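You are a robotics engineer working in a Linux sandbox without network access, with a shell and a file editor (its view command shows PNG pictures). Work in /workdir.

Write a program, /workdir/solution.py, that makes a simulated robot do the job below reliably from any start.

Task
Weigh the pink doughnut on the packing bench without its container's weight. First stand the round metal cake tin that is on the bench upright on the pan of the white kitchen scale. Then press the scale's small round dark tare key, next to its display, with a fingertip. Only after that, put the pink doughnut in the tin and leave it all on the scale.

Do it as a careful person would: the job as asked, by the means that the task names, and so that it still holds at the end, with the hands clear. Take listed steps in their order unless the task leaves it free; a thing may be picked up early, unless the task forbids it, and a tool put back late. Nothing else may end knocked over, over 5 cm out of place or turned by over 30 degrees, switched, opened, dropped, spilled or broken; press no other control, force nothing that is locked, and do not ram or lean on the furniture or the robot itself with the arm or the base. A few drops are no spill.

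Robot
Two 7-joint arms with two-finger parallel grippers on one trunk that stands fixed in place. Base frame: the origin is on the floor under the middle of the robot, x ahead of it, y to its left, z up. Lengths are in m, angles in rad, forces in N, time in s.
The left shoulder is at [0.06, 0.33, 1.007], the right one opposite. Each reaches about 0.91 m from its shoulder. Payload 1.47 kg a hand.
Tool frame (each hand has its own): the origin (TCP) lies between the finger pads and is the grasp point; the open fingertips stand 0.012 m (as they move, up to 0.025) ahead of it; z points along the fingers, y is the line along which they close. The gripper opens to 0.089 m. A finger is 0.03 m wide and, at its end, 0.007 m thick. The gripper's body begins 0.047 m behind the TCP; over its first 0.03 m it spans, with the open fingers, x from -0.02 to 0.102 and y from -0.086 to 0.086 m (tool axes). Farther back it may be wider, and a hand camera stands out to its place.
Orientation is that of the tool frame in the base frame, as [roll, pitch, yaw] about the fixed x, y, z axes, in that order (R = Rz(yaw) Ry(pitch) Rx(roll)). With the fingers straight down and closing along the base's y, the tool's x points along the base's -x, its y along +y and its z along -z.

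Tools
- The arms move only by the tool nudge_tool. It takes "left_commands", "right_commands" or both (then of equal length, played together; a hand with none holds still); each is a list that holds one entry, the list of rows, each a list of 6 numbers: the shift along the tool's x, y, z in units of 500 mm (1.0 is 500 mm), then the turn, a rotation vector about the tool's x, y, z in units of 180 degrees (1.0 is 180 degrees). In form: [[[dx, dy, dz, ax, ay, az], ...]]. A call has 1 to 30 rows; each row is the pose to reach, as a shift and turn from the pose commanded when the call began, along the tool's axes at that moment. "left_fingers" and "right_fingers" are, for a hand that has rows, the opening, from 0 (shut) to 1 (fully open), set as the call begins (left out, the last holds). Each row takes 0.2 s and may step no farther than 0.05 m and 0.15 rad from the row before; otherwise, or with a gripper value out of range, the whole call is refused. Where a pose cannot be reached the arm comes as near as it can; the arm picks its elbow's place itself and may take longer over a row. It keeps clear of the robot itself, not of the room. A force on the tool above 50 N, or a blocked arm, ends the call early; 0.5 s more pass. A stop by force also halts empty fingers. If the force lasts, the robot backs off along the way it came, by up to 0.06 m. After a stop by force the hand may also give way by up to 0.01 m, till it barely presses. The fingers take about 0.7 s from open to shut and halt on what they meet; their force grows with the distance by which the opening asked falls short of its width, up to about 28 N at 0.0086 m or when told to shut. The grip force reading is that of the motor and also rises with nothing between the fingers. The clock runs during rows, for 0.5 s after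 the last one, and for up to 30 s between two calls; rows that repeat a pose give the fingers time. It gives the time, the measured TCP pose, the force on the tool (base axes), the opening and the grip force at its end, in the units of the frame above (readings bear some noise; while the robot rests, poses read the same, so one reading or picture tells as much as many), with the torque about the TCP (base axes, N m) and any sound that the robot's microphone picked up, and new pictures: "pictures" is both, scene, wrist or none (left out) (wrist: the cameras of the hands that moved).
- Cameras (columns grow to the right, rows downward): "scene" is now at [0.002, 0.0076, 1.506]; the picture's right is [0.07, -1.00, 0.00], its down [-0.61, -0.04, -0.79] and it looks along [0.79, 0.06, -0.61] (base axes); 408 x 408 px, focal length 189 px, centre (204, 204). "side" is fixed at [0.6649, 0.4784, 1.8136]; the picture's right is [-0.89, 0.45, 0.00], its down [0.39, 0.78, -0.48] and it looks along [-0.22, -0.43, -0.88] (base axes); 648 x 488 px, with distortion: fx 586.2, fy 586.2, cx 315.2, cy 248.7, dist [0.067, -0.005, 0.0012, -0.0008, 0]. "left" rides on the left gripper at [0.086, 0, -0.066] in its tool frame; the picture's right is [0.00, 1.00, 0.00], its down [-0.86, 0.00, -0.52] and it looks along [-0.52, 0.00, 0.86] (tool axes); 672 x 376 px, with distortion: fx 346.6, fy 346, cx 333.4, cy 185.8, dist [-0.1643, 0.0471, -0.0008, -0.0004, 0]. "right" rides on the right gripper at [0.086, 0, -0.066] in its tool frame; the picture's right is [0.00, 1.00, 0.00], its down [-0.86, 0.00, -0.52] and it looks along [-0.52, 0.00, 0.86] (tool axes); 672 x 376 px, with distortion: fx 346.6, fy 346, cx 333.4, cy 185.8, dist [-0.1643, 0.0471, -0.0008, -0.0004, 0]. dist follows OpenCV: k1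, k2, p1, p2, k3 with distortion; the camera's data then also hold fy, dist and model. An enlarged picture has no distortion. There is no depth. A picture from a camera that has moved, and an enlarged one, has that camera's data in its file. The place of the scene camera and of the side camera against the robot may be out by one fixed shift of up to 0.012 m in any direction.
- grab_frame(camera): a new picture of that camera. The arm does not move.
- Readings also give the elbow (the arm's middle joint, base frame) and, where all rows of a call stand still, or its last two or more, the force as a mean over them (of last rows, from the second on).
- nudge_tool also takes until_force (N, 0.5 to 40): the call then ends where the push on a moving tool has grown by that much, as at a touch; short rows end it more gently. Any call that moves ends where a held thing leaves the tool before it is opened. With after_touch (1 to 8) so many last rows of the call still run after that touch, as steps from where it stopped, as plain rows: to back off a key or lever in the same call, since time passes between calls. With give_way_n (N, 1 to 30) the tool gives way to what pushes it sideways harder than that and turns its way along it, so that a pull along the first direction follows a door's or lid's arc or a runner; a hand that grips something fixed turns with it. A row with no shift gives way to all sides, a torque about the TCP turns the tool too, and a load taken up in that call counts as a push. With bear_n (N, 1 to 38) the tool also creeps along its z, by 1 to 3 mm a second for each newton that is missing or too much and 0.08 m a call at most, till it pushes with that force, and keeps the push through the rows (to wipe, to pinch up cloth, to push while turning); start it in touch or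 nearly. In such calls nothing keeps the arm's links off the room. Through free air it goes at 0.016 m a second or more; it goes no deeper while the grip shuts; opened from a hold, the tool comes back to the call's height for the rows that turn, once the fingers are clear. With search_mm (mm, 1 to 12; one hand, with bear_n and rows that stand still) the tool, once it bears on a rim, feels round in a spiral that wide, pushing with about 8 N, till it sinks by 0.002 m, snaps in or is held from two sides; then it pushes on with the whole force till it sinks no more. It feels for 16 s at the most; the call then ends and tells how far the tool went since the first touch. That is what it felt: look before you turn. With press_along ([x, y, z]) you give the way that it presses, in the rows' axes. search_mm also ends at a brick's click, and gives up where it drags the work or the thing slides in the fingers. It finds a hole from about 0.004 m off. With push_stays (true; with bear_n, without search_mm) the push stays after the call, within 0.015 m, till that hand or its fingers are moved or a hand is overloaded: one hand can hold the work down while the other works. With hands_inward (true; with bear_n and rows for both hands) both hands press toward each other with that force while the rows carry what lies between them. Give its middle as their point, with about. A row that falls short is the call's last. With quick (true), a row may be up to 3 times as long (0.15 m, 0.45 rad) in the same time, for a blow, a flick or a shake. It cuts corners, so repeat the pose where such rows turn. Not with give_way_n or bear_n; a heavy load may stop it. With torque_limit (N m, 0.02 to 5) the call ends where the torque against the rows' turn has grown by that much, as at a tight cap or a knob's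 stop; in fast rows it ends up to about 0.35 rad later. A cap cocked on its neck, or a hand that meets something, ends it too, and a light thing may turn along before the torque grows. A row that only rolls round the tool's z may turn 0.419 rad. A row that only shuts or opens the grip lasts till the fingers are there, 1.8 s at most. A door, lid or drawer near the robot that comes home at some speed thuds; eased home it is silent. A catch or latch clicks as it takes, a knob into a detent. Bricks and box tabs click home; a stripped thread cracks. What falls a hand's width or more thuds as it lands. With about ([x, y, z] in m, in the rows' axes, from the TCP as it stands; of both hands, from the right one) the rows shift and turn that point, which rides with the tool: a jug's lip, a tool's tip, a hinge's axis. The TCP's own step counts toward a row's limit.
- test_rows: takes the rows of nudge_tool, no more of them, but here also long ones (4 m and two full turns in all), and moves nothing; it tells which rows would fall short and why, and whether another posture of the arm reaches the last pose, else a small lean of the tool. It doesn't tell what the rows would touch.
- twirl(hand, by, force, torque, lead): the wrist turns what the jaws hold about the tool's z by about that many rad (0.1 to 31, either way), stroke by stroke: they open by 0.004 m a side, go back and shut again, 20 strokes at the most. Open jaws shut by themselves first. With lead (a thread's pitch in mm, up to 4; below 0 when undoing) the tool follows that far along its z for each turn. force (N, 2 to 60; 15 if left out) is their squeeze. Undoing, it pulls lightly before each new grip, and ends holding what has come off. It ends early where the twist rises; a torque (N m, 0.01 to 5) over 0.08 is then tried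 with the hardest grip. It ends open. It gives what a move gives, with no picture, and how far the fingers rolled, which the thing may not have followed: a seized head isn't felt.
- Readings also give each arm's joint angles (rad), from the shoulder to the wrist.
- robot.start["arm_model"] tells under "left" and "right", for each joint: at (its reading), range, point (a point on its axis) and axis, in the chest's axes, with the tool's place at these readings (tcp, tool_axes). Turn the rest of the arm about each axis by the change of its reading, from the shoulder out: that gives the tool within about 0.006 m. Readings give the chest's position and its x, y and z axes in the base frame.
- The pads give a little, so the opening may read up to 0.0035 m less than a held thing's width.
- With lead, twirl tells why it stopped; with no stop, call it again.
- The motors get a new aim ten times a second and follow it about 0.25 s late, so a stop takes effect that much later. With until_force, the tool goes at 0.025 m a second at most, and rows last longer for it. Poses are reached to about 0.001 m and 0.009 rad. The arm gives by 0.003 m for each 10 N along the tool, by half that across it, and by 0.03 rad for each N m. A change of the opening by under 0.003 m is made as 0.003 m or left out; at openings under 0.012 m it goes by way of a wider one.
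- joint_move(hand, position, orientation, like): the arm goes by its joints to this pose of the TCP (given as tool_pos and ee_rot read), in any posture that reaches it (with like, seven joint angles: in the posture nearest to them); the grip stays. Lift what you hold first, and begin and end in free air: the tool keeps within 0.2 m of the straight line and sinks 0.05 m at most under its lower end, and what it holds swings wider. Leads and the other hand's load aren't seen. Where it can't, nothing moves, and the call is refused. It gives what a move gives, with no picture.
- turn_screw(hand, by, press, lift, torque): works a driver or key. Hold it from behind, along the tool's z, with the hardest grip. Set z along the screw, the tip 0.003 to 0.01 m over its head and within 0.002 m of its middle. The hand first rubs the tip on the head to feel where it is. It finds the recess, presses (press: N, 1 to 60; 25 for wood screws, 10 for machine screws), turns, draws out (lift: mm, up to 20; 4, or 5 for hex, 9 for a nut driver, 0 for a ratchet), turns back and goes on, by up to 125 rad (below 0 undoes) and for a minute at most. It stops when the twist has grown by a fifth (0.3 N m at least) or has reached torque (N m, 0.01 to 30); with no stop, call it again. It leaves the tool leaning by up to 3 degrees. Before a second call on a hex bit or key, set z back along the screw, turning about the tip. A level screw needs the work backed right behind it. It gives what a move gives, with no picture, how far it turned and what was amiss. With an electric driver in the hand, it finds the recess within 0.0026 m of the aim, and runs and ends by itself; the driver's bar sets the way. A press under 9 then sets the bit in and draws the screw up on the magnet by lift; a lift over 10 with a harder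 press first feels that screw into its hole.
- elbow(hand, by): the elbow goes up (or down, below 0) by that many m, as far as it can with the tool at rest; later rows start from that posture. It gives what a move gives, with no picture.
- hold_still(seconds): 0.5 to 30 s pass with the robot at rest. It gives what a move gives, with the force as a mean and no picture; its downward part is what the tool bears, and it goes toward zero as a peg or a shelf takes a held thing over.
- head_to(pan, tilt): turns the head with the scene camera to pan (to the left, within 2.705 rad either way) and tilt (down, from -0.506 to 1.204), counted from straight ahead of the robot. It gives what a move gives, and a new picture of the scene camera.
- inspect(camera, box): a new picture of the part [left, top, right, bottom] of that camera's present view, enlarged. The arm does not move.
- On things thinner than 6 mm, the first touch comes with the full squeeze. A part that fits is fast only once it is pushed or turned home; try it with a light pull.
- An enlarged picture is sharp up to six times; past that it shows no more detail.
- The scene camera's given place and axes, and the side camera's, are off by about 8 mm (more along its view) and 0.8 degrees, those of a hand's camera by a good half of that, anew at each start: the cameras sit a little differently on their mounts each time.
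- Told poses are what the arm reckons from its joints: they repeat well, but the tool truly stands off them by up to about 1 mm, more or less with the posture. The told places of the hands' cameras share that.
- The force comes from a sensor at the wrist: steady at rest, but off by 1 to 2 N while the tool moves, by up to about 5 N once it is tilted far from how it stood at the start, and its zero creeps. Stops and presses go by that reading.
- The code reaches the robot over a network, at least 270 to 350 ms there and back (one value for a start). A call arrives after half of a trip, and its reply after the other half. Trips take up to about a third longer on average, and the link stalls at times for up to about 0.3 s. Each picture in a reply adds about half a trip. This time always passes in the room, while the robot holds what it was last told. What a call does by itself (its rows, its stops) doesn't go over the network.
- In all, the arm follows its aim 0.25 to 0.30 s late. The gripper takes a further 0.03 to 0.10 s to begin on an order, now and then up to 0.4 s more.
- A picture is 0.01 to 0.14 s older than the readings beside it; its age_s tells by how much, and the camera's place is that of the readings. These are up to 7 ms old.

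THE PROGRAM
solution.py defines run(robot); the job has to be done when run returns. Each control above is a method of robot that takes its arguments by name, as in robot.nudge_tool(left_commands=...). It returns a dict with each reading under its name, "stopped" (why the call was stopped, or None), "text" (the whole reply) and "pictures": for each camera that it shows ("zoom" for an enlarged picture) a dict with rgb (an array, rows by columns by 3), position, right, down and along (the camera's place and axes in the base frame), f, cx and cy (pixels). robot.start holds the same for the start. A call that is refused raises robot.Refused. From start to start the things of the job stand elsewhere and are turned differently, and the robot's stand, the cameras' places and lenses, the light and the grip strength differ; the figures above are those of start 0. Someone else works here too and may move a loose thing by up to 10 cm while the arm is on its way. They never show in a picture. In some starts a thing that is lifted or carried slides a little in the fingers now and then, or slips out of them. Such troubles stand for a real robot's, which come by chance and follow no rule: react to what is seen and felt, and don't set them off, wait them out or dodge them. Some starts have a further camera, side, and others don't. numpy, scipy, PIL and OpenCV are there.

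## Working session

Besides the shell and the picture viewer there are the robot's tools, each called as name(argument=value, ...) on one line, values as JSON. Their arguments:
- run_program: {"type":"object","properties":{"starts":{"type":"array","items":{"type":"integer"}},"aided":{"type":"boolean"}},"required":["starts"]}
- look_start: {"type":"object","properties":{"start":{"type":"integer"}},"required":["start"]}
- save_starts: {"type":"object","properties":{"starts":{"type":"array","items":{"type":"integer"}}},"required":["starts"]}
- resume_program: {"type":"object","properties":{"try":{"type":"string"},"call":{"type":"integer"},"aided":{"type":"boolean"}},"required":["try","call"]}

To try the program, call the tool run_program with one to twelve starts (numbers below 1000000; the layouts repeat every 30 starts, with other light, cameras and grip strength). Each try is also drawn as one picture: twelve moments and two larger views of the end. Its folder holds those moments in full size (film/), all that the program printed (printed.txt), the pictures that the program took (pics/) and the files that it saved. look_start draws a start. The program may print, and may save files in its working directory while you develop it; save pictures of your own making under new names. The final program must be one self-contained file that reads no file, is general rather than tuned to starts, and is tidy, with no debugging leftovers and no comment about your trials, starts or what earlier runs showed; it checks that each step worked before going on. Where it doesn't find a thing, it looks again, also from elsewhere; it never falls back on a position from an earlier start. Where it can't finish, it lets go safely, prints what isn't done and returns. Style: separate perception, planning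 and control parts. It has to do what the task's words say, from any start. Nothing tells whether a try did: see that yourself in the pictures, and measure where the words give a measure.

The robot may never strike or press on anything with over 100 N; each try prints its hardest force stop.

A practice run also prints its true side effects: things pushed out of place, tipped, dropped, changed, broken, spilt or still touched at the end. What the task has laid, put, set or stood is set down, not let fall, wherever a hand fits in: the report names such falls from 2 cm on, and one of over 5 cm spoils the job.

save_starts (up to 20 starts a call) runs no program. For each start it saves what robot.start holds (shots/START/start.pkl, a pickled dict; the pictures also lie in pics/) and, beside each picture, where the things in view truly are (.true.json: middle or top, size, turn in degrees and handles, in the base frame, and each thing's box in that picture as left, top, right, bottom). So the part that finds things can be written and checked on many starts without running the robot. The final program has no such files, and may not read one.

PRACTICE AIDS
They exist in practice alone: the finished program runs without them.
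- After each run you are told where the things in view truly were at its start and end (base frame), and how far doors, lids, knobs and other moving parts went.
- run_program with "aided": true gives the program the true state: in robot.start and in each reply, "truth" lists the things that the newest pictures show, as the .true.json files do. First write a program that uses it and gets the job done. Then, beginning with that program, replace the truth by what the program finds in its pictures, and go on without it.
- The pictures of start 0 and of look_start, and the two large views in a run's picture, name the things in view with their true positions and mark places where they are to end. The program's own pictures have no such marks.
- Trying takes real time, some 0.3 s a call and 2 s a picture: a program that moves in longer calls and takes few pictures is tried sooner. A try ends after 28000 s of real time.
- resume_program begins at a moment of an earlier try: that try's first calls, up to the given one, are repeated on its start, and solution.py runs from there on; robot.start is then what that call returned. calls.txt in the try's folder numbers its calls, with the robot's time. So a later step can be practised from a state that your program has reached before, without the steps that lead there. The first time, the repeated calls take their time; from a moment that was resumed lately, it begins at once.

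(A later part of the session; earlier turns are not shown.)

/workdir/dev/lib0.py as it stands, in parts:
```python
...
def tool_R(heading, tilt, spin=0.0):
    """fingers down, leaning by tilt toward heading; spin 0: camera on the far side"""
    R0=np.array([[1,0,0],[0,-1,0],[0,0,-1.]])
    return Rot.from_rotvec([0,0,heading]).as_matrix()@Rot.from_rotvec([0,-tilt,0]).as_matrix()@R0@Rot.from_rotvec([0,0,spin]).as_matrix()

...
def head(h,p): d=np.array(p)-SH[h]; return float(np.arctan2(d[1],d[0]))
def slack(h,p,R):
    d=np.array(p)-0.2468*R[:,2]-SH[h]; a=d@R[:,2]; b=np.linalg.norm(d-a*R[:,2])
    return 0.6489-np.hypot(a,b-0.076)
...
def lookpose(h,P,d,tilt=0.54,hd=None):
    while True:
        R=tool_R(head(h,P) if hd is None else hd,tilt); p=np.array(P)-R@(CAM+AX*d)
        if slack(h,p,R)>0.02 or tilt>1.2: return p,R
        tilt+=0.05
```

run_program(starts=[0,13,42], aided=true)

```text
start 0: the program ran to its end; ended at 127 s after 94 calls; force stops 2, the hardest at 50 N; side effects: none; picture: runs/012_start0/film.png
truly, at the start (base frame, m): round cake tin middle [0.67, -0.28, 0.89], turned 0.0 degrees; kitchen scale pan top [0.608, -0.01, 0.868], turned -90.0 degrees; kitchen scale tare button middle [0.504, -0.065, 0.869], slid to -0.0 (shut 0.0, open 0.002); doughnut middle [0.77, 0.11, 0.866]; sponge middle [0.53, -0.7, 0.866]; cookie middle [0.565, 0.235, 0.861], turned 0.0 degrees; kitchen scale middle [0.59, -0.01, 0.859], turned -90.0 degrees
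truly, at the end (base frame, m): round cake tin middle [0.584, -0.128, 0.902], turned 74.0 degrees; kitchen scale pan top [0.608, -0.011, 0.868], turned -90.0 degrees; kitchen scale tare button middle [0.503, -0.065, 0.869], slid to -0.0 (shut 0.0, open 0.002); doughnut middle [0.77, 0.11, 0.866]; cookie middle [0.675, 0.235, 0.861], turned 70.0 degrees; tape dispenser middle [0.91, 0.1, 0.886], turned -80.0 degrees; kitchen scale middle [0.59, -0.011, 0.859], turned -90.0 degrees; cookie middle [0.565, 0.235, 0.861], turned 0.0 degrees; doughnut middle [0.68, 0.345, 0.87]; baking tray middle [0.62, 0.35, 0.859], turned 90.0 degrees; tongs middle [0.876, 0.397, 0.865], turned 88.0 degrees; rubber stamp middle [0.77, -0.19, 0.889], turned -85.0 degrees; bread roll middle [0.68, 0.459, 0.877]; ink pad middle [0.91, -0.19, 0.858], turned -90.0 degrees; bread roll middle [0.561, 0.465, 0.877]; order card middle [0.55, -0.23, 0.85], turned -90.0 degrees
truly, parts that move: kitchen scale tare button slides from 0 (shut) to 2 (open) mm: -0 at the start, -0 to 1.5 on the way, -0 at the end; desk fan speed dial turns from 0 (shut) to 120 (open) degrees: 0 at the start, 0 to 0 on the way, 0 at the end; desk fan vanes turns from 0 (shut) to 180 (open) degrees: 0 at the start, 0 to 0 on the way, 0 at the end
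1039, 1.1778]
## scale_d 107.1 round cake tin ((0.575, -0.112, 0.905), 13, 72.0, None)
left move [0.7209 0.0833 1.0052] err [ -73.1  -34.4 -119.2] ang 0.129 F [0.6, 0.6, 0.7] T [-0.05, 0.09, -0.01] w 0.0888 ff 0.2 stopped in row 5 (left hand): the force on the tool passed its limit at 50 N (the readings are from after the stop); the commanded pose is now the mea
## dnst0 109.2 round cake tin ((0.576, -0.12, 0.904), 12, 73.0, None)
## dnst0 109.2 kitchen scale ((0.59, -0.011, 0.859), 0, -90.0, None)
## dnst1 111.7 round cake tin ((0.579, -0.124, 0.903), 11, 73.0, None)
left move [0.7327 0.1216 1.0052] err [-38.6  10.   -0.3] ang 0.007 F [0.2, 0.5, -0.1] T [-0.06, 0.03, -0.03] w 0.0888 ff 0.1 
   J dnst2 [-2.641, -1.145, 1.688, 0.466, -1.726, -1.374, 2.864] [0.3208, 0.247, 1.1221]
## dnst2 113.2 round cake tin ((0.581, -0.126, 0.903), 11, 74.0, None)
left move [0.7664 0.1111 0.9194] err [-38.2  10.4   0.9] ang 0.007 F [0.3, 0.6, -0.1] T [-0.07, 0.03, -0.04] w 0.0888 ff 0.0 
   J dnhover [-2.405, -1.183, 1.78, 0.995, -1.658, -1.063, 2.531] [0.299, 0.1829, 1.1069]
## dnhover 115.2 round cake tin ((0.584, -0.128, 0.903), 11, 74.0, None)
## tilts 0.64 0.09
left move [0.7694 0.1102 0.9002] err [-37.6  10.7   0. ] ang 0.007 F [0.3, 0.5, 0.0] T [-0.06, 0.04, -0.03] w 0.0888 ff 0.0 
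## touch [-0.03842169  0.01062081  0.01633785]
   J dngrip [-2.388, -1.211, 1.801, 1.058, -1.613, -1.03, 2.471] [0.2979, 0.1772, 1.0989]
## dngrip 120.5 round cake tin ((0.584, -0.128, 0.902), 11, 74.0, None)
left move [0.728  0.1217 1.0173] err [ -0.8   0.5 -32.2] ang 0.001 F [0.2, 0.4, -0.1] T [-0.05, 0.02, -0.02] w 0.074 ff 0.1 
   J dnup [-2.615, -1.182, 1.7, 0.541, -1.676, -1.232, 2.803] [0.3229, 0.237, 1.1119]
## LOST , 0.49]
right_gripper_width: 0.0888
right_finger_force: 0.0
right_joint angles: [-0.93, -0.483, 0.04, 1.997, -2.161, -1.333, 1.803]
right_elbow: [0.008, -0.257, 1.2911]
left joints allow a turn about the tool's z of: [5.934, -0.175]
chest position: [0.0, -0.0, 1.0071]
chest axes: [[1.0, 0.0, 0.0], [0.0, 1.0, 0.0], [0.0, 0.0, 1.0]]
head pan, tilt: [0.073, 0.658]
stops so far: 2, the hardest at 50 N
left move [0.728  0.1217 1.0173] err [ -0.8   0.7 -32.4] ang 0.001 F [0.1, 0.3, -0.2] T [-0.04, 0.01, -0.02] w 0.0821 ff 0.0 
left move [0.728  0.1217 1.0173] err [ -0.8   0.7 -32.4] ang 0.001 F [0.3, 0.5, -0.2] T [-0.06, 0.02, -0.03] w 0.0888 ff 0.0 
left move [0.728  0.1217 1.0873] err [ -2.4   1.5 -93.8] ang 0.004 F [0.1, 0.3, 0.1] T [-0.02, 0.02, -0.01] w 0.0888 ff 0.1

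start 13: the program ran to its end; ended at 136 s after 94 calls; force stops 0; side effects: none; picture: runs/012_start13/film.png
truly, at the start (base frame, m): round cake tin middle [0.77, -0.38, 0.89], turned 0.0 degrees; kitchen scale pan top [0.708, -0.11, 0.868], turned -90.0 degrees; kitchen scale tare button middle [0.604, -0.165, 0.869], slid to -0.0 (shut 0.0, open 0.002); doughnut middle [0.87, 0.01, 0.866]; order card middle [0.65, -0.33, 0.85], turned -90.0 degrees; cookie middle [0.665, 0.135, 0.861], turned 0.0 degrees
truly, at the end (base frame, m): round cake tin middle [0.711, -0.108, 0.908], turned 20.0 degrees; kitchen scale pan top [0.708, -0.11, 0.868], turned -90.0 degrees; kitchen scale tare button middle [0.604, -0.165, 0.869], slid to -0.0 (shut 0.0, open 0.002); doughnut middle [0.87, 0.01, 0.866]; cookie middle [0.665, 0.135, 0.861], turned 0.0 degrees; cookie middle [0.775, 0.135, 0.861], turned 70.0 degrees; kitchen scale middle [0.69, -0.11, 0.859], turned -90.0 degrees; doughnut middle [0.78, 0.245, 0.87]; baking tray middle [0.72, 0.25, 0.859], turned 90.0 degrees; tape dispenser middle [1.01, 0.0, 0.886], turned -80.0 degrees; bread roll middle [0.78, 0.359, 0.877]; bread roll middle [0.661, 0.365, 0.877]
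truly, parts that move: kitchen scale tare button slides from 0 (shut) to 2 (open) mm: -0 at the start, -0 to 1.4 on the way, -0 at the end; desk fan speed dial turns from 0 (shut) to 120 (open) degrees: 0 at the start, 0 to 0 on the way, 0 at the end; desk fan vanes turns from 0 (shut) to 180 (open) degrees: 0 at the start, 0 to 0 on the way, 0 at the end
0.0887 ff 0.1 
left move [ 0.6457 -0.1035  1.0981] err [-165.8   63.7   85.4] ang 0.106 F [0.5, 0.4, -1.1] T [-0.12, -0.01, -0.05] w 0.0887 ff 0.0 
   J scale_d [-2.033, -0.85, 1.436, 0.689, -1.745, -1.655, 2.726] [0.203, 0.16, 1.2061]
left move [ 0.8063 -0.0078  1.0006] err [-153.7   46.1   89.3] ang 0.107 F [0.6, 0.6, -0.8] T [-0.11, -0.01, -0.09] w 0.0887 ff 0.1 
left move [0.7838 0.0441 1.0006] err [-148.6   48.1   88.6] ang 0.107 F [0.8, 0.9, -0.6] T [-0.12, 0.02, -0.1] w 0.0887 ff 0.0 
left move [0.821  0.0294 1.0006] err [-151.2   45.1   89.1] ang 0.105 F [1.0, 0.7, -1.0] T [-0.11, 0.03, -0.12] w 0.0887 ff 0.0 
   J dnst2 [-2.606, -1.037, 1.632, 0.384, -1.614, -1.396, 2.805] [0.3049, 0.245, 1.1529]
left move [0.864  0.0124 0.9175] err [-149.5   38.9   92.4] ang 0.106 F [1.2, 0.6, -0.9] T [-0.1, -0.03, -0.15] w 0.0887 ff 0.0 
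   J dnhover [-2.063, -1.066, 1.669, 1.55, -1.119, -0.965, 1.881] [0.228, 0.1258, 1.144]
## tilts 1.0000000000000002 0.4500000000000002
left move [0.8681 0.0107 0.8997] err [-149.    38.5   91.2] ang 0.106 F [1.2, 1.1, -1.2] T [-0.16, -0.07, -0.21] w 0.0887 ff 0.1 
left move [0.8681 0.0107 0.8577] err [-147.5   37.2   92.3] ang 0.109 F [1.3, 0.8, -1.2] T [-0.12, -0.05, -0.18] w 0.0887 ff 0.0 
## touch [ 0.     0.    -0.012]
left move [0.864  0.0124 0.862 ] err [-147.3   37.8   91.9] ang 0.109 F [1.5, 0.8, -1.0] T [-0.11, 0.0, -0.2] w 0.074 ff 0.2 
   J dngrip [-2.053, -1.148, 1.731, 1.646, -0.946, -0.956, 1.735] [0.2311, 0.114, 1.1199]
left move [0.864  0.0124 0.987 ] err [-151.3   39.8   91.8] ang 0.107 F [1.1, 1.0, -1.2] T [-0.13, -0.06, -0.18] w 0.074 ff 0.0 
   J dnup [-2.108, -0.977, 1.621, 1.368, -1.311, -0.986, 2.08] [0.23, 0.147, 1.1689]
## LOST .1]
right_torque: [0.02, -0.01, 0.02]
right_gripper_width: 0.0887
right_finger_force: 0.1
right_joint angles: [-0.983, -1.009, 0.112, 2.375, 1.037, 1.424, -1.227]
right_elbow: [-0.057, -0.144, 1.207]
left joints allow a turn about the tool's z of: [6.283, -1.047]
chest position: [0.0001, 0.0002, 1.0071]
chest axes: [[1.0, 0.0, 0.0], [0.0, 1.0, 0.0], [0.0, 0.0, 1.0]]
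head pan, tilt: [-0.164, 0.574]
left move [0.864  0.0124 0.987 ] err [-151.3   39.8   92. ] ang 0.109 F [1.1, 0.7, -1.2] T [-0.11, -0.05, -0.16] w 0.0819 ff 0.0 
left move [0.864  0.0124 0.987 ] err [-151.3   39.8   92. ] ang 0.109 F [1.1, 1.0, -1.0] T [-0.12, -0.03, -0.18] w 0.0887 ff 0.0 
left move [0.864  0.0124 1.057 ] err [-153.8   41.1   91.7] ang 0.107 F [1.3, 0.3, -1.3] T [-0.1, -0.06, -0.12] w 0.0887 ff 0.0

start 42: the program ran to its end; ended at 90 s after 62 calls; force stops 0; side effects: none; picture: runs/012_start42/film.png
truly, at the start (base frame, m): round cake tin middle [0.276, -0.742, 0.89], turned -45.0 degrees; kitchen scale pan top [0.423, -0.508, 0.868], turned -135.0 degrees; kitchen scale tare button middle [0.31, -0.473, 0.869], slid to -0.0 (shut 0.0, open 0.002); doughnut middle [0.622, -0.537, 0.866]; order card middle [0.12, -0.728, 0.85], turned -130.0 degrees; order card middle [0.226, -0.622, 0.85], turned -135.0 degrees
truly, at the end (base frame, m): round cake tin middle [0.424, -0.511, 0.908], turned -11.0 degrees; kitchen scale pan top [0.423, -0.508, 0.868], turned -135.0 degrees; kitchen scale tare button middle [0.31, -0.473, 0.869], slid to -0.0 (shut 0.0, open 0.002); doughnut middle [0.417, -0.508, 0.889]; kitchen scale middle [0.41, -0.495, 0.859], turned -135.0 degrees; order card middle [0.226, -0.622, 0.85], turned -135.0 degrees; rubber stamp middle [0.41, -0.75, 0.889], turned -130.0 degrees; cookie middle [0.566, -0.304, 0.861], turned -45.0 degrees; cookie middle [0.643, -0.382, 0.861], turned 25.0 degrees; order card middle [0.12, -0.728, 0.85], turned -130.0 degrees
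truly, parts that move: kitchen scale tare button slides from 0 (shut) to 2 (open) mm: -0 at the start, -0 to 1.5 on the way, -0 at the end; spray bottle trigger turns from 0 (shut) to 20 (open) degrees: -0 at the start, -0 to -0 on the way, -0 at the end; desk fan speed dial turns from 0 (shut) to 120 (open) degrees: 0 at the start, 0 to 0 on the way, 0 at the end; desk fan vanes turns from 0 (shut) to 180 (open) degrees: 0 at the start, 0 to 0 on the way, 0 at the end
   J survey_left [-0.627, -0.496, -0.134, 1.981, -2.286, -1.227, 1.908] [-0.0199, 0.2809, 1.2901]
## survey_left 10.7 round cake tin ((0.276, -0.742, 0.89), 0, -45.0, None)
## survey_left 10.7 doughnut ((0.622, -0.537, 0.866), None, None, 0.883)
## survey_left 10.7 kitchen scale ((0.41, -0.495, 0.859), 0, -135.0, None)
   J survey_right [-0.627, -0.492, -0.138, 1.979, -2.281, -1.229, 1.904] [-0.0191, -0.282, 1.2899]
   J scale [-1.264, -0.534, 0.424, 2.112, -2.674, -1.042, 2.628] [0.048, -0.2211, 1.2839]
   J tinst2 [-2.098, -0.405, 0.789, 1.721, -2.615, -1.23, 2.658] [0.133, -0.2781, 1.291]
   J tinhover [-1.756, 0.077, 0.489, 1.885, -3.049, -0.696, 2.89] [0.072, -0.4019, 1.296]
   J tinup [-1.686, 0.089, 0.419, 1.941, -3.054, -0.623, 2.899] [0.0732, -0.4058, 1.2951]
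## tinup 32.1 round cake tin ((0.276, -0.745, 0.936), 1, -47.0, None)
   J tinover [-1.41, -0.143, 0.602, 2.182, -2.728, -0.635, 2.524] [0.09, -0.3259, 1.3028]
## tinover 36.3 round cake tin ((0.425, -0.51, 0.936), 1, -11.0, None)
   J scale [-1.347, -0.555, 0.469, 2.115, -2.627, -1.061, 2.583] [0.0581, -0.213, 1.281]
## scale 45.0 round cake tin ((0.424, -0.511, 0.908), 0, -11.0, None)
## heard click
   J key2 [-1.475, -1.038, 0.51, 2.716, -2.4, -0.949, 2.539] [0.064, -0.0989, 1.1949]
   J scale_d [-1.581, -0.644, 0.56, 2.147, -2.468, -1.134, 2.412] [0.0891, -0.1899, 1.2679]
   J dnst2 [-2.707, -0.592, 1.888, 1.566, -2.255, -0.942, 2.498] [0.241, -0.301, 1.2409]
   J dnhover [-2.859, -0.705, 2.077, 1.595, -2.1, -0.792, 2.372] [0.2739, -0.316, 1.2142]
## tilts 0.55 0
## touch [ 1.47873550e-05  2.20887932e-04 -2.09971519e-03]
   J dngrip [-2.875, -0.742, 2.119, 1.688, -1.969, -0.707, 2.236] [0.2819, -0.316, 1.2048]
## dngrip 73.5 doughnut ((0.622, -0.537, 0.867), None, None, 0.884)
   J dnup [-2.831, -0.728, 1.918, 1.4, -2.143, -1.009, 2.505] [0.274, -0.3131, 1.2141]
## dnup 75.7 doughnut ((0.622, -0.537, 0.988), None, None, 1.007)
   J dnover [-2.695, -0.642, 1.723, 1.635, -2.501, -1.424, 2.564] [0.246, -0.298, 1.2369]
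## dnover 78.3 doughnut ((0.421, -0.509, 0.99), None, None, 1.02)
   J dnin [-2.717, -0.688, 1.826, 1.808, -2.435, -1.227, 2.503] [0.26, -0.2961, 1.2251]
## dnin 81.4 doughnut ((0.421, -0.51, 0.905), None, None, 0.935)
## rel [-3.  0. 13.]
   J scale_d [-1.66, -0.677, 0.59, 2.152, -2.417, -1.169, 2.358] [0.102, -0.1831, 1.2631]
## scale_d 89.8 doughnut ((0.417, -0.508, 0.889), None, None, 0.905)
```

```bash
cd /workdir; cat > dev/kin.py <<'E'
import numpy as np, pickle
from scipy.spatial.transform import Rotation as Rot
class Chain:
    def __init__(s,start,h):
        m=start['arm_model'][h]; o=np.array(start['chest position']); A=np.array(start['chest axes']).T
        s.at=np.array(m['at']); s.lim=np.array(m['range']); s.pt=o+np.array(m['point'])@A.T; s.ax=np.array(m['axis'])@A.T
        s.ax/=np.linalg.norm(s.ax,axis=1)[:,None]
        s.tcp=o+A@m['tcp']; s.R=A@np.array(m['tool_axes']).T
    def fk(s,q):
        Rs=Rot.from_rotvec(s.ax*(np.array(q)-s.at)[:,None]).as_matrix()
        R=np.eye(3); t=np.zeros(3); pts=[]; axs=[]
        for i in range(7):
            pts.append(R@s.pt[i]+t); axs.append(R@s.ax[i])
            t=t+R@(s.pt[i]-Rs[i]@s.pt[i]); R=R@Rs[i]
        return R@s.tcp+t,R@s.R,np.array(pts),np.array(axs)
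    def ik(s,p,R,q,pull=None,n=100):
        q=np.array(q,float)
        for _ in range(n):
            P,Q,pts,axs=s.fk(q)
            e=np.r_[p-P,0.3*Rot.from_matrix(R@Q.T).as_rotvec()]
            J=np.r_[np.cross(axs,P-pts).T,0.3*axs.T]
            Ji=J.T@np.linalg.inv(J@J.T+1e-4*np.eye(6))
            d=Ji@e
            if pull is not None: d+=0.1*(np.eye(7)-np.linalg.pinv(J)@J)@(pull-q)
            d*=min(1,0.3/np.abs(d).max()); q=np.clip(q+d,s.lim[:,0]+0.03,s.lim[:,1]-0.03)
            if np.abs(d).max()<1e-4: break
        return q,np.linalg.norm(e)
E
cat > dev/k1.py <<'E'
import sys; sys.path.insert(0,'dev')
from kin import *; from lib0 import *
np.set_printoptions(precision=2,suppress=True,linewidth=150)
st=pickle.load(open('shots/0/start.pkl','rb')); C={h:Chain(st,h) for h in('left','right')}
P,Q,pts,_=C['left'].fk([-0.093, 0.6, 0.457, 1.639, -0.518, 0.438, 0.339]); print(P,Rot.from_matrix(Q).as_euler('xyz'),pts[3])
nom=np.array([0,0,0,1.5,0,0.8,0.])
def show(n,h,p,R):
    q,e=C[h].ik(np.array(p),R,nom,nom,300); pts=C[h].fk(q)[2]; print(n,h,q,'e %.4f'%e,'elbow',pts[3],'wrist',pts[5],'slack %.3f'%slack(h,p,R))
for x,z,t,hd in((.38,1.24,1.0,-.35),(.4,1.22,.9,-.35),(.45,1.22,.9,-.2),(.48,1.22,.9,0),(.45,1.25,.8,-.2),(.45,1.25,.7,-.2),(.42,1.25,.54,-.2),(.5,1.25,.9,-.2)):
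    show(f'rest {x} {z} {t} {hd}','left',[x,.36,z],tool_R(hd,t))
for dx,dy in((0,0),(0,.05),(0.1,-.1)):
    o=np.array([dx,dy,0]); dn=o+[.77,.11,.875]; pan=o+[.608,-.01,.868]; tin=o+[.67,-.28,.92]; key=o+[.504,-.065,.9]
    for t in(.55,.7,.9,1.0): show(f'dn {t}','left',dn,tool_R(head('left',dn),t))
    for t in(0,.3,.4): show(f'in {t}','left',pan+[0,0,.05],tool_R(head('left',pan),t)); show(f'over {t}','left',pan+[0,0,.13],tool_R(head('left',pan),t))
    show('tin','right',tin,tool_R(head('right',tin),.5)); show('key','right',key,tool_R(head('right',key),.54))
    show('look','right',*lookpose('right',pan,.33))
E
python3 dev/k1.py
```

```text
[0.74 0.12 0.92] [ 3.14 -0.55 -0.3 ] [0.27 0.33 1.22]
rest 0.38 1.24 1.0 -0.35 left [ 0.16 -1.15 -0.29  2.49  0.14  0.85 -0.48] e 0.0000 elbow [-0.18  0.38  1.17] wrist [0.14 0.41 1.32] slack 0.320
rest 0.4 1.22 0.9 -0.35 left [ 0.16 -1.04 -0.28  2.45  0.13  0.88 -0.49] e 0.0000 elbow [-0.16  0.38  1.2 ] wrist [0.17 0.41 1.32] slack 0.309
rest 0.45 1.22 0.9 -0.2 left [ 0.12 -0.87 -0.21  2.42  0.1   0.72 -0.34] e 0.0000 elbow [-0.13  0.36  1.23] wrist [0.21 0.38 1.32] slack 0.300
rest 0.48 1.22 0.9 0 left [-0.   -0.77 -0.07  2.39  0.02  0.62 -0.08] e 0.0000 elbow [-0.11  0.33  1.25] wrist [0.24 0.35 1.31] slack 0.292
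rest 0.45 1.25 0.8 -0.2 left [ 0.09 -0.78 -0.18  2.22  0.1   0.92 -0.32] e 0.0000 elbow [-0.11  0.35  1.25] wrist [0.22 0.38 1.37] slack 0.248
rest 0.45 1.25 0.7 -0.2 left [ 0.08 -0.71 -0.17  2.12  0.09  1.05 -0.3 ] e 0.0000 elbow [-0.09  0.35  1.26] wrist [0.24 0.38 1.39] slack 0.223
rest 0.42 1.25 0.54 -0.2 left [ 0.05 -0.68 -0.14  2.    0.06  1.29 -0.28] e 0.0000 elbow [-0.08  0.35  1.27] wrist [0.23 0.38 1.42] slack 0.196
rest 0.5 1.25 0.9 -0.2 left [ 0.14 -0.67 -0.21  2.22  0.15  0.71 -0.36] e 0.0000 elbow [-0.08  0.36  1.27] wrist [0.26 0.38 1.35] slack 0.250
dn 0.55 left [ 0.26  0.71  0.05  1.52 -0.08  0.36  0.05] e 0.0000 elbow [0.28 0.27 1.19] wrist [0.59 0.17 1.05] slack 0.098
dn 0.7 left [ 0.28  0.69  0.02  1.65 -0.07  0.1   0.05] e 0.0000 elbow [0.28 0.27 1.2 ] wrist [0.56 0.18 1.01] slack 0.123
dn 0.9 left [ 0.3   0.72  0.    1.77  0.01 -0.24 -0.01] e 0.0000 elbow [0.28 0.26 1.19] wrist [0.54 0.18 0.97] slack 0.145
dn 1.0 left [ 0.29  0.75  0.03  1.79  0.03 -0.41 -0.04] e 0.0000 elbow [0.29 0.26 1.18] wrist [0.53 0.18 0.94] slack 0.150
in 0 left [ 0.45  0.66  0.15  1.26 -0.1   1.23  0.05] e 0.0000 elbow [0.26 0.23 1.21] wrist [0.55 0.03 1.16] slack 0.059
over 0 left [ 0.47  0.66  0.14  1.03 -0.09  1.46  0.04] e 0.0000 elbow [0.25 0.22 1.21] wrist [0.55 0.03 1.24] slack 0.032
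in 0.3 left [ 0.39  0.44  0.2   1.71 -0.13  0.7   0.08] e 0.0000 elbow [0.21 0.26 1.25] wrist [0.49 0.07 1.13] slack 0.134
over 0.3 left [ 0.37  0.37  0.22  1.58 -0.1   0.9   0.06] e 0.0000 elbow [0.2  0.26 1.26] wrist [0.49 0.07 1.21] slack 0.109
in 0.4 left [ 0.38  0.39  0.2   1.83 -0.14  0.53  0.09] e 0.0000 elbow [0.2  0.26 1.26] wrist [0.47 0.08 1.12] slack 0.158
over 0.4 left [ 0.35  0.3   0.23  1.71 -0.1   0.73  0.07] e 0.0000 elbow [0.18 0.27 1.27] wrist [0.47 0.08 1.2 ] slack 0.134
tin right [ 0.05  0.25  0.03  2.07 -0.02  0.32  0.02] e 0.0000 elbow [ 0.18 -0.32  1.28] wrist [ 0.49 -0.3   1.1 ] slack 0.212
key right [ 0.27  0.02  0.27  2.48 -0.02  0.11  0.01] e 0.0000 elbow [ 0.11 -0.3   1.3 ] wrist [ 0.34 -0.16  1.07] slack 0.317
look right [ 0.26  0.01  0.27  1.87 -0.    0.72  0.  ] e 0.0000 elbow [ 0.11 -0.3   1.3 ] wrist [ 0.41 -0.13  1.27] slack 0.167
dn 0.55 left [ 0.2   0.67  0.04  1.59 -0.06  0.33  0.04] e 0.0000 elbow [0.28 0.28 1.2 ] wrist [0.58 0.21 1.05] slack 0.111
dn 0.7 left [ 0.22  0.65  0.01  1.72 -0.05  0.07  0.04] e 0.0000 elbow [0.27 0.28 1.21] wrist [0.56 0.21 1.01] slack 0.136
dn 0.9 left [ 0.23  0.68  0.01  1.83  0.02 -0.27 -0.02] e 0.0000 elbow [0.28 0.28 1.2 ] wrist [0.54 0.21 0.97] slack 0.158
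dn 1.0 left [ 0.22  0.72  0.02  1.86  0.03 -0.44 -0.04] e 0.0000 elbow [0.29 0.28 1.19] wrist [0.53 0.22 0.94] slack 0.164
in 0 left [ 0.37  0.56  0.16  1.42 -0.09  1.17  0.05] e 0.0000 elbow [0.24 0.25 1.23] wrist [0.54 0.08 1.16] slack 0.082
over 0 left [ 0.38  0.53  0.16  1.23 -0.08  1.38  0.04] e 0.0000 elbow [0.24 0.25 1.23] wrist [0.54 0.08 1.24] slack 0.055
in 0.3 left [ 0.32  0.35  0.19  1.83 -0.1   0.66  0.07] e 0.0000 elbow [0.2  0.27 1.26] wrist [0.48 0.11 1.13] slack 0.158
over 0.3 left [ 0.3   0.28  0.21  1.7  -0.08  0.87  0.05] e 0.0000 elbow [0.18 0.28 1.27] wrist [0.48 0.11 1.21] slack 0.132
in 0.4 left [ 0.31  0.31  0.19  1.94 -0.11  0.49  0.08] e 0.0000 elbow [0.19 0.28 1.27] wrist [0.46 0.12 1.12] slack 0.182
over 0.4 left [ 0.28  0.22  0.22  1.83 -0.07  0.7   0.05] e 0.0000 elbow [0.17 0.29 1.28] wrist [0.46 0.12 1.2 ] slack 0.157
tin right [ 0.1   0.27  0.06  2.05 -0.04  0.33  0.03] e 0.0000 elbow [ 0.19 -0.31  1.28] wrist [ 0.49 -0.26  1.1 ] slack 0.206
key right [ 0.33  0.1   0.28  2.38 -0.12  0.13  0.09] e 0.0000 elbow [ 0.13 -0.29  1.29] wrist [ 0.35 -0.13  1.07] slack 0.291
look right [ 0.32  0.1   0.29  1.77 -0.05  0.74  0.03] e 0.0000 elbow [ 0.13 -0.29  1.29] wrist [ 0.42 -0.09  1.27] slack 0.145
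dn 0.55 left [ 0.37  1.36  0.02  0.36 -0.02  0.85  0.  ] e 0.0314 elbow [0.34 0.22 1.02] wrist [0.66 0.09 1.04] slack -0.029
dn 0.7 left [ 0.37  1.32  0.02  0.51 -0.02  0.61  0.01] e 0.0055 elbow [0.34 0.22 1.03] wrist [0.66 0.09 1.01] slack -0.005
dn 0.9 left [ 0.36  1.2   0.02  0.87 -0.05  0.17  0.03] e 0.0000 elbow [0.33 0.23 1.06] wrist [0.65 0.1  0.97] slack 0.017
dn 1.0 left [ 0.37  1.2   0.01  0.94 -0.04 -0.    0.03] e 0.0000 elbow [0.33 0.22 1.06] wrist [0.64 0.1  0.94] slack 0.024
in 0 left [ 0.6   1.27  0.02  0.22 -0.02  1.61  0.  ] e 0.0679 elbow [0.3  0.16 1.04] wrist [ 0.58 -0.02  1.15] slack -0.076
over 0 left [ 0.59  0.97  0.02  0.59 -0.02  1.53  0.01] e 0.0863 elbow [0.28 0.18 1.13] wrist [ 0.57 -0.01  1.21] slack -0.097
in 0.3 left [ 0.6   1.2   0.    0.4  -0.    1.24  0.  ] e 0.0007 elbow [0.3  0.17 1.06] wrist [ 0.59 -0.03  1.13] slack -0.001
over 0.3 left [ 0.59  1.14  0.04  0.31 -0.04  1.39  0.01] e 0.0211 elbow [0.3  0.17 1.08] wrist [ 0.57 -0.02  1.2 ] slack -0.021
in 0.4 left [ 0.55  0.94  0.1   0.93 -0.1   0.88  0.04] e 0.0000 elbow [0.29 0.19 1.14] wrist [ 0.57 -0.01  1.12] slack 0.022
over 0.4 left [ 0.57  0.98  0.07  0.61 -0.07  1.15  0.02] e 0.0000 elbow [0.29 0.18 1.13] wrist [ 0.57 -0.02  1.2 ] slack 0.004
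tin right [-0.05  0.56 -0.02  1.61  0.02  0.48 -0.01] e 0.0000 elbow [ 0.26 -0.34  1.23] wrist [ 0.59 -0.37  1.1 ] slack 0.114
key right [ 0.17  0.16  0.12  2.29 -0.08  0.15  0.06] e 0.0000 elbow [ 0.16 -0.31  1.29] wrist [ 0.42 -0.22  1.07] slack 0.267
look right [ 0.19  0.18  0.15  1.67 -0.04  0.76  0.03] e 0.0000 elbow [ 0.16 -0.3   1.29] wrist [ 0.49 -0.19  1.27] slack 0.125
```

```bash
cd /workdir && ls . dev runs && cat dev/lib0.py && cat dev/e7.py && cat dev/kin.py
```

```text
.:
__pycache__
dev
pics
runs
shots
solution.py
start0

dev:
e1.py
e2.py
e3.py
e4.py
e5.py
e6.py
e7.py
k1.py
kin.py
lib0.py
m_left.png
m_scene.png
m_side.png
mont.py
summ.py
t.png
tile.py

runs:
003_start0
004_start0
005_start0
006_start0
007_start0
008_start0
009_start0
010_start0
011_start0
011_start12
011_start13
012_start0
012_start13
012_start42
import numpy as np, cv2, pickle
from scipy.spatial.transform import Rotation as Rot

def rot(rpy): return Rot.from_euler('xyz', rpy).as_matrix()
def tool_R(heading, tilt, spin=0.0):
    """fingers down, leaning by tilt toward heading; spin 0: camera on the far side"""
    R0=np.array([[1,0,0],[0,-1,0],[0,0,-1.]])
    return Rot.from_rotvec([0,0,heading]).as_matrix()@Rot.from_rotvec([0,-tilt,0]).as_matrix()@R0@Rot.from_rotvec([0,0,spin]).as_matrix()

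VERB=0
class Ctl:
    def __init__(s, robot):
        s.r=robot; s.last=robot.start; s.n=0; s.truth={}
        T={t['name']:t for t in reversed(robot.start.get('truth') or [])}
        s.brown=np.array(T['doughnut']['centre'])+Rot.from_rotvec([0,0,np.radians(T['kitchen scale pan']['yaw']+90)]).apply([-0.09,0.235,0.004])
        s.note(robot.start)
    def note(s,rep):
        if 'left_tool_pos' in rep or 'right_tool_pos' in rep: s.last={**s.last,**rep}
        for t in rep.get('truth') or []:
            if t["name"]=="doughnut" and "doughnut" in s.truth and np.linalg.norm(np.array(t["centre"])-s.brown)<0.02: continue
            s.truth[t["name"]]=t
        return rep
    def pose(s,h): return np.array(s.last[h+'_tool_pos']), rot(s.last[h+'_ee_rot'])
    aim={}
    def jm(s,h,p,R,like=None):
        kw={} if like is None else dict(like=like)
        rep=s.note(s.r.joint_move(hand=h,position=[float(a) for a in p],orientation=[float(a) for a in Rot.from_matrix(R).as_euler('xyz')],**kw))
        s.aim[h]=(np.array(p),R)
        if VERB: print(h,'jm',rep[h+'_joint angles'],np.round((s.pose(h)[0]-p)*1000,1),rep['stopped'])
        return rep
    def rows(s,h,p,R,step=0.045,astep=0.14,n=None):
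        p0,R0=s.aim.get(h) or s.pose(h)
        d=R0.T@(np.array(p)-p0); w=Rot.from_matrix(R0.T@R).as_rotvec()
        n=n or max(1,int(np.ceil(max(np.linalg.norm(d)/step,np.linalg.norm(w)/astep))))
        return [list(map(float,np.r_[d*k/n/0.5,w*k/n/np.pi])) for k in range(1,n+1)]
    def move(s,h,p,R,fingers=None,step=0.045,astep=0.14,hold=0,**kw):
        while True:
            rows=s.rows(h,p,R,step,astep); rows+= [rows[-1]]*hold
            a={h+'_commands':[rows[:30]]}
            if fingers is not None: a[h+'_fingers']=float(fingers)
            rep=s.note(s.r.nudge_tool(**a,**kw))
            s.aim[h]=s.pose(h) if rep['stopped'] or len(rows)>30+hold else (np.array(p),R)
            if len(rows)<=30+hold or rep['stopped']: break
        q,Q=s.pose(h)
        if VERB or rep['stopped'] and 'as much as was asked' not in rep['stopped'] or np.linalg.norm(q-p)>0.003 and not rep['stopped']: print(h,'move',np.round(p,4),'err',np.round((q-p)*1000,1),'ang %.3f'%Rot.from_matrix(Q.T@R).magnitude(),'F',rep[h+'_contact_force'],'T',rep[h+'_torque'],'w',rep[h+'_gripper_width'],'ff',rep[h+'_finger_force'],(rep['stopped'] or '')[:150])
        return rep
    def save(s,name,pic,h=None):
        cv2.imwrite(name+'.png',pic['rgb'][:,:,::-1])
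        pickle.dump(dict(pic=pic,last={k:v for k,v in s.last.items() if k not in('pictures',)},truth=s.truth),open(name+'.pkl','wb'))
    def grab(s,cam,name):
        rep=s.note(s.r.grab_frame(camera=cam)); pic=rep['pictures'][cam]; s.save(name,pic); return pic
    def zoom(s,cam,box,name):
        rep=s.note(s.r.inspect(camera=cam,box=[int(b) for b in box])); pic=rep['pictures']['zoom']; s.save(name,pic); return pic
def project(pic,P):
    d=np.array(P)-pic['position']; z=d@pic['along']; x=d@pic['right']/z; y=d@pic['down']/z
    if 'dist' in pic:
        k=pic['dist']; r2=x*x+y*y; g=1+k[0]*r2+k[1]*r2*r2; x,y=x*g,y*g
    return np.array([pic['cx']+pic['f']*x,pic['cy']+pic.get('fy',pic['f'])*y])

SH={'left':np.array([.06,.33,1.007]),'right':np.array([.06,-.33,1.007])}
def head(h,p): d=np.array(p)-SH[h]; return float(np.arctan2(d[1],d[0]))
def slack(h,p,R):
    d=np.array(p)-0.2468*R[:,2]-SH[h]; a=d@R[:,2]; b=np.linalg.norm(d-a*R[:,2])
    return 0.6489-np.hypot(a,b-0.076)
CAM=np.array([0.086,0,-0.066]); AX=np.array([-0.517,0,0.856])
def lookpose(h,P,d,tilt=0.54,hd=None):
    while True:
        R=tool_R(head(h,P) if hd is None else hd,tilt); p=np.array(P)-R@(CAM+AX*d)
        if slack(h,p,R)>0.02 or tilt>1.2: return p,R
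        tilt+=0.05
def run(robot):
    c=Ctl(robot); T=c.truth; cnt=[0]; seen={}
    import builtins
    def grab(h,n):
        cnt[0]+=1; pic=c.grab(h,f'{cnt[0]:02d}_{n}')
        if h!='scene' and n[-1] not in '01': print('   J',n,c.last[h+'_joint angles'],c.last[h+'_elbow'])
        for k in('round cake tin','doughnut','kitchen scale'):
            if k in T:
                s=(tuple(T[k]['centre']),T[k].get('tilt'),T[k].get('yaw'),T[k].get('top_z'))
                if seen.get(k)!=s: print('##',n,c.last['time_s'],k,s)
                seen[k]=s
        return pic
    def rest(h):
        sg=1 if h=='left' else -1
        return np.array([0.38,0.38*sg,1.24]),tool_R(-0.35*sg,1.0)
    for h in('left','right'): c.jm(h,*rest(h),like=[0,-0.7,0,2.1,0,0.8,0])
    for h in('left','right'): grab(h,'survey_'+h)
    grab('scene','scene')
    tinp=lambda:np.array(T['round cake tin']['centre'])+[0,0,0.04]
    panp=lambda:np.array(T['kitchen scale pan']['top'])
    keyp=lambda:np.array(T['kitchen scale tare button']['handles'][0])
    dnp=lambda:np.array(T['doughnut']['centre'])
    u=project(robot.start['pictures']['scene'],keyp()); c.zoom('scene',[u[0]-35,u[1]-35,u[0]+35,u[1]+35],'scenezoom1')
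    def stereo(h,P,d,n):
        p,R=lookpose(h,P,d); f=R[:,0].copy(); f[2]=0; f/=np.linalg.norm(f)
        for i,o in enumerate((R[:,1]*0.04,-f*0.04,0*f)):
            c.move(h,p+o,R,fingers=1); grab(h,f'{n}{i}')
    h='right'
    for att in range(3):
        c.move(h,*lookpose(h,panp()*0.7+keyp()*0.3,0.33),fingers=1); grab(h,'scale')
        if np.linalg.norm((tinp()-panp())[:2])<0.012: break
        stereo(h,tinp()*0.6+panp()*0.4,0.36,'tinst')
        for k in range(3):
            tin=tinp(); R=tool_R(head(h,tin),0.5); G=tin+R[:,1]*0.0645+[0,0,-0.012]
            c.move(h,G+[0,0,0.07],R,fingers=0.45); grab(h,'tinhover')
            if np.linalg.norm(tinp()-tin)<0.004: break
        c.move(h,G,R,step=0.01,until_force=4)
        c.move(h,c.aim[h][0],R,fingers=0,hold=1)
        r=c.move(h,G+[0,0,0.045],R,step=0.015); grab(h,'tinup')
        pan=panp(); R=tool_R(head(h,pan),0.5); G=pan+R[:,1]*0.0645+[0,0,0.068]
        if not r['stopped'] and c.last[h+'_gripper_width']>0.003:
            r=c.move(h,G+[0,0,0.027],R,step=0.02); grab(h,'tinover')
            c.zoom('scene',[u[0]-35,u[1]-35,u[0]+35,u[1]+35],'scenezoom2')
        if not r['stopped'] and c.last[h+'_gripper_width']>0.003:
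            c.move(h,G+[0,0,-0.01],R,step=0.003,until_force=2.5)
        else: print('## LOST',r['text'][-400:])
        p,R=c.aim[h]
        c.move(h,p,R,fingers=0.4,hold=1)
        c.move(h,p+[0,0,0.06],R)
    key=keyp(); hd=np.radians(T['kitchen scale']['yaw']+90)
    p,R=lookpose(h,key,0.2,hd=hd); c.move(h,[p[0],p[1],1.08],R,fingers=0); c.move(h,p,R); grab(h,'key1')
    K=keyp()-R@[-0.015,0,0.024]
    c.move(h,K+[0,0,0.012],R)
    r=c.move(h,K+[0,0,-0.008],R,step=0.002,until_force=4); print('## heard',r.get('heard'))
    c.move(h,p,R); grab(h,'key2')
    ht=h; h='left' if slack('left',dnp(),tool_R(head('left',dnp()),0.9))>slack('right',dnp(),tool_R(head('right',dnp()),0.9)) else 'right'
    if h!=ht:
        c.move(ht,p+[0,0,0.1],R,fingers=1); c.move(ht,*rest(ht))
    W=0.074; adv=0.0053
    for att in range(3):
        if c.aim[h][0][2]<1.05: c.move(h,c.aim[h][0]+[0,0,0.08],c.aim[h][1])
        c.move(h,*lookpose(h,panp()*0.7+keyp()*0.3,0.33),fingers=1); grab(h,'scale_d')
        if np.linalg.norm((dnp()-tinp())[:2])<0.03: break
        stereo(h,dnp(),0.24,'dnst')
        top=tinp(); TQ=0
        while slack(h,top+[0,0,0.05],tool_R(head(h,top),TQ))<0.012 and TQ<0.6: TQ+=0.03
        for k in range(3):
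            dn=dnp(); TP=TQ+0.55
            while slack(h,dn+[0,0,0.01],tool_R(head(h,dn),TP))<0.015 and TP<1.1: TP+=0.03
            R=tool_R(head(h,dn),TP); G=dn-R@[-0.002,0,0.009]
            c.move(h,G+[0,0,0.045],R); grab(h,'dnhover')
            if np.linalg.norm(dnp()-dn)<0.004: break
        print('## tilts',TP,TQ)
        G=G+R[:,2]*adv
        c.move(h,G+[0,0,0.03],R)
        c.move(h,G+[0,0,-0.012],R,step=0.003,until_force=2); p=c.aim[h][0]; print('## touch',p-G)
        p=p-R[:,2]*adv+[0,0,0.0015]
        c.move(h,p,R,fingers=W/0.0888,hold=2); grab(h,'dngrip')
        r=c.move(h,p+[0,0,0.125],R,step=0.035); grab(h,'dnup')
        ok=lambda:np.linalg.norm(dnp()-c.pose(h)[0])<0.04
        R=tool_R(head(h,top),TQ)
        if ok():
            r=c.move(h,top+[0,0,0.055],R,step=0.035,astep=0.1); grab(h,'dnover')
        if ok():
            r=c.move(h,top+[0,0,-0.030+0.02*TQ],R,step=0.012); grab(h,'dnin')
            print('## rel',np.round(R.T@(dnp()-c.pose(h)[0])*1000))
        if not ok(): print('## LOST',r['text'][-400:])
        p,R=c.aim[h]
        c.move(h,p,R,fingers=0.082/0.0888,hold=1); 
        c.move(h,p,R,fingers=1,hold=1)
        c.move(h,p+[0,0,0.07],R,step=0.02)
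import numpy as np, pickle
from scipy.spatial.transform import Rotation as Rot
class Chain:
    def __init__(s,start,h):
        m=start['arm_model'][h]; o=np.array(start['chest position']); A=np.array(start['chest axes']).T
        s.at=np.array(m['at']); s.lim=np.array(m['range']); s.pt=o+np.array(m['point'])@A.T; s.ax=np.array(m['axis'])@A.T
        s.ax/=np.linalg.norm(s.ax,axis=1)[:,None]
        s.tcp=o+A@m['tcp']; s.R=A@np.array(m['tool_axes']).T
    def fk(s,q):
        Rs=Rot.from_rotvec(s.ax*(np.array(q)-s.at)[:,None]).as_matrix()
        R=np.eye(3); t=np.zeros(3); pts=[]; axs=[]
        for i in range(7):
            pts.append(R@s.pt[i]+t); axs.append(R@s.ax[i])
            t=t+R@(s.pt[i]-Rs[i]@s.pt[i]); R=R@Rs[i]
        return R@s.tcp+t,R@s.R,np.array(pts),np.array(axs)
    def ik(s,p,R,q,pull=None,n=100):
        q=np.array(q,float)
        for _ in range(n):
            P,Q,pts,axs=s.fk(q)
            e=np.r_[p-P,0.3*Rot.from_matrix(R@Q.T).as_rotvec()]
            J=np.r_[np.cross(axs,P-pts).T,0.3*axs.T]
            Ji=J.T@np.linalg.inv(J@J.T+1e-4*np.eye(6))
            d=Ji@e
            if pull is not None: d+=0.1*(np.eye(7)-np.linalg.pinv(J)@J)@(pull-q)
            d*=min(1,0.3/np.abs(d).max()); q=np.clip(q+d,s.lim[:,0]+0.03,s.lim[:,1]-0.03)
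            if np.abs(d).max()<1e-4: break
        return q,np.linalg.norm(e)
```

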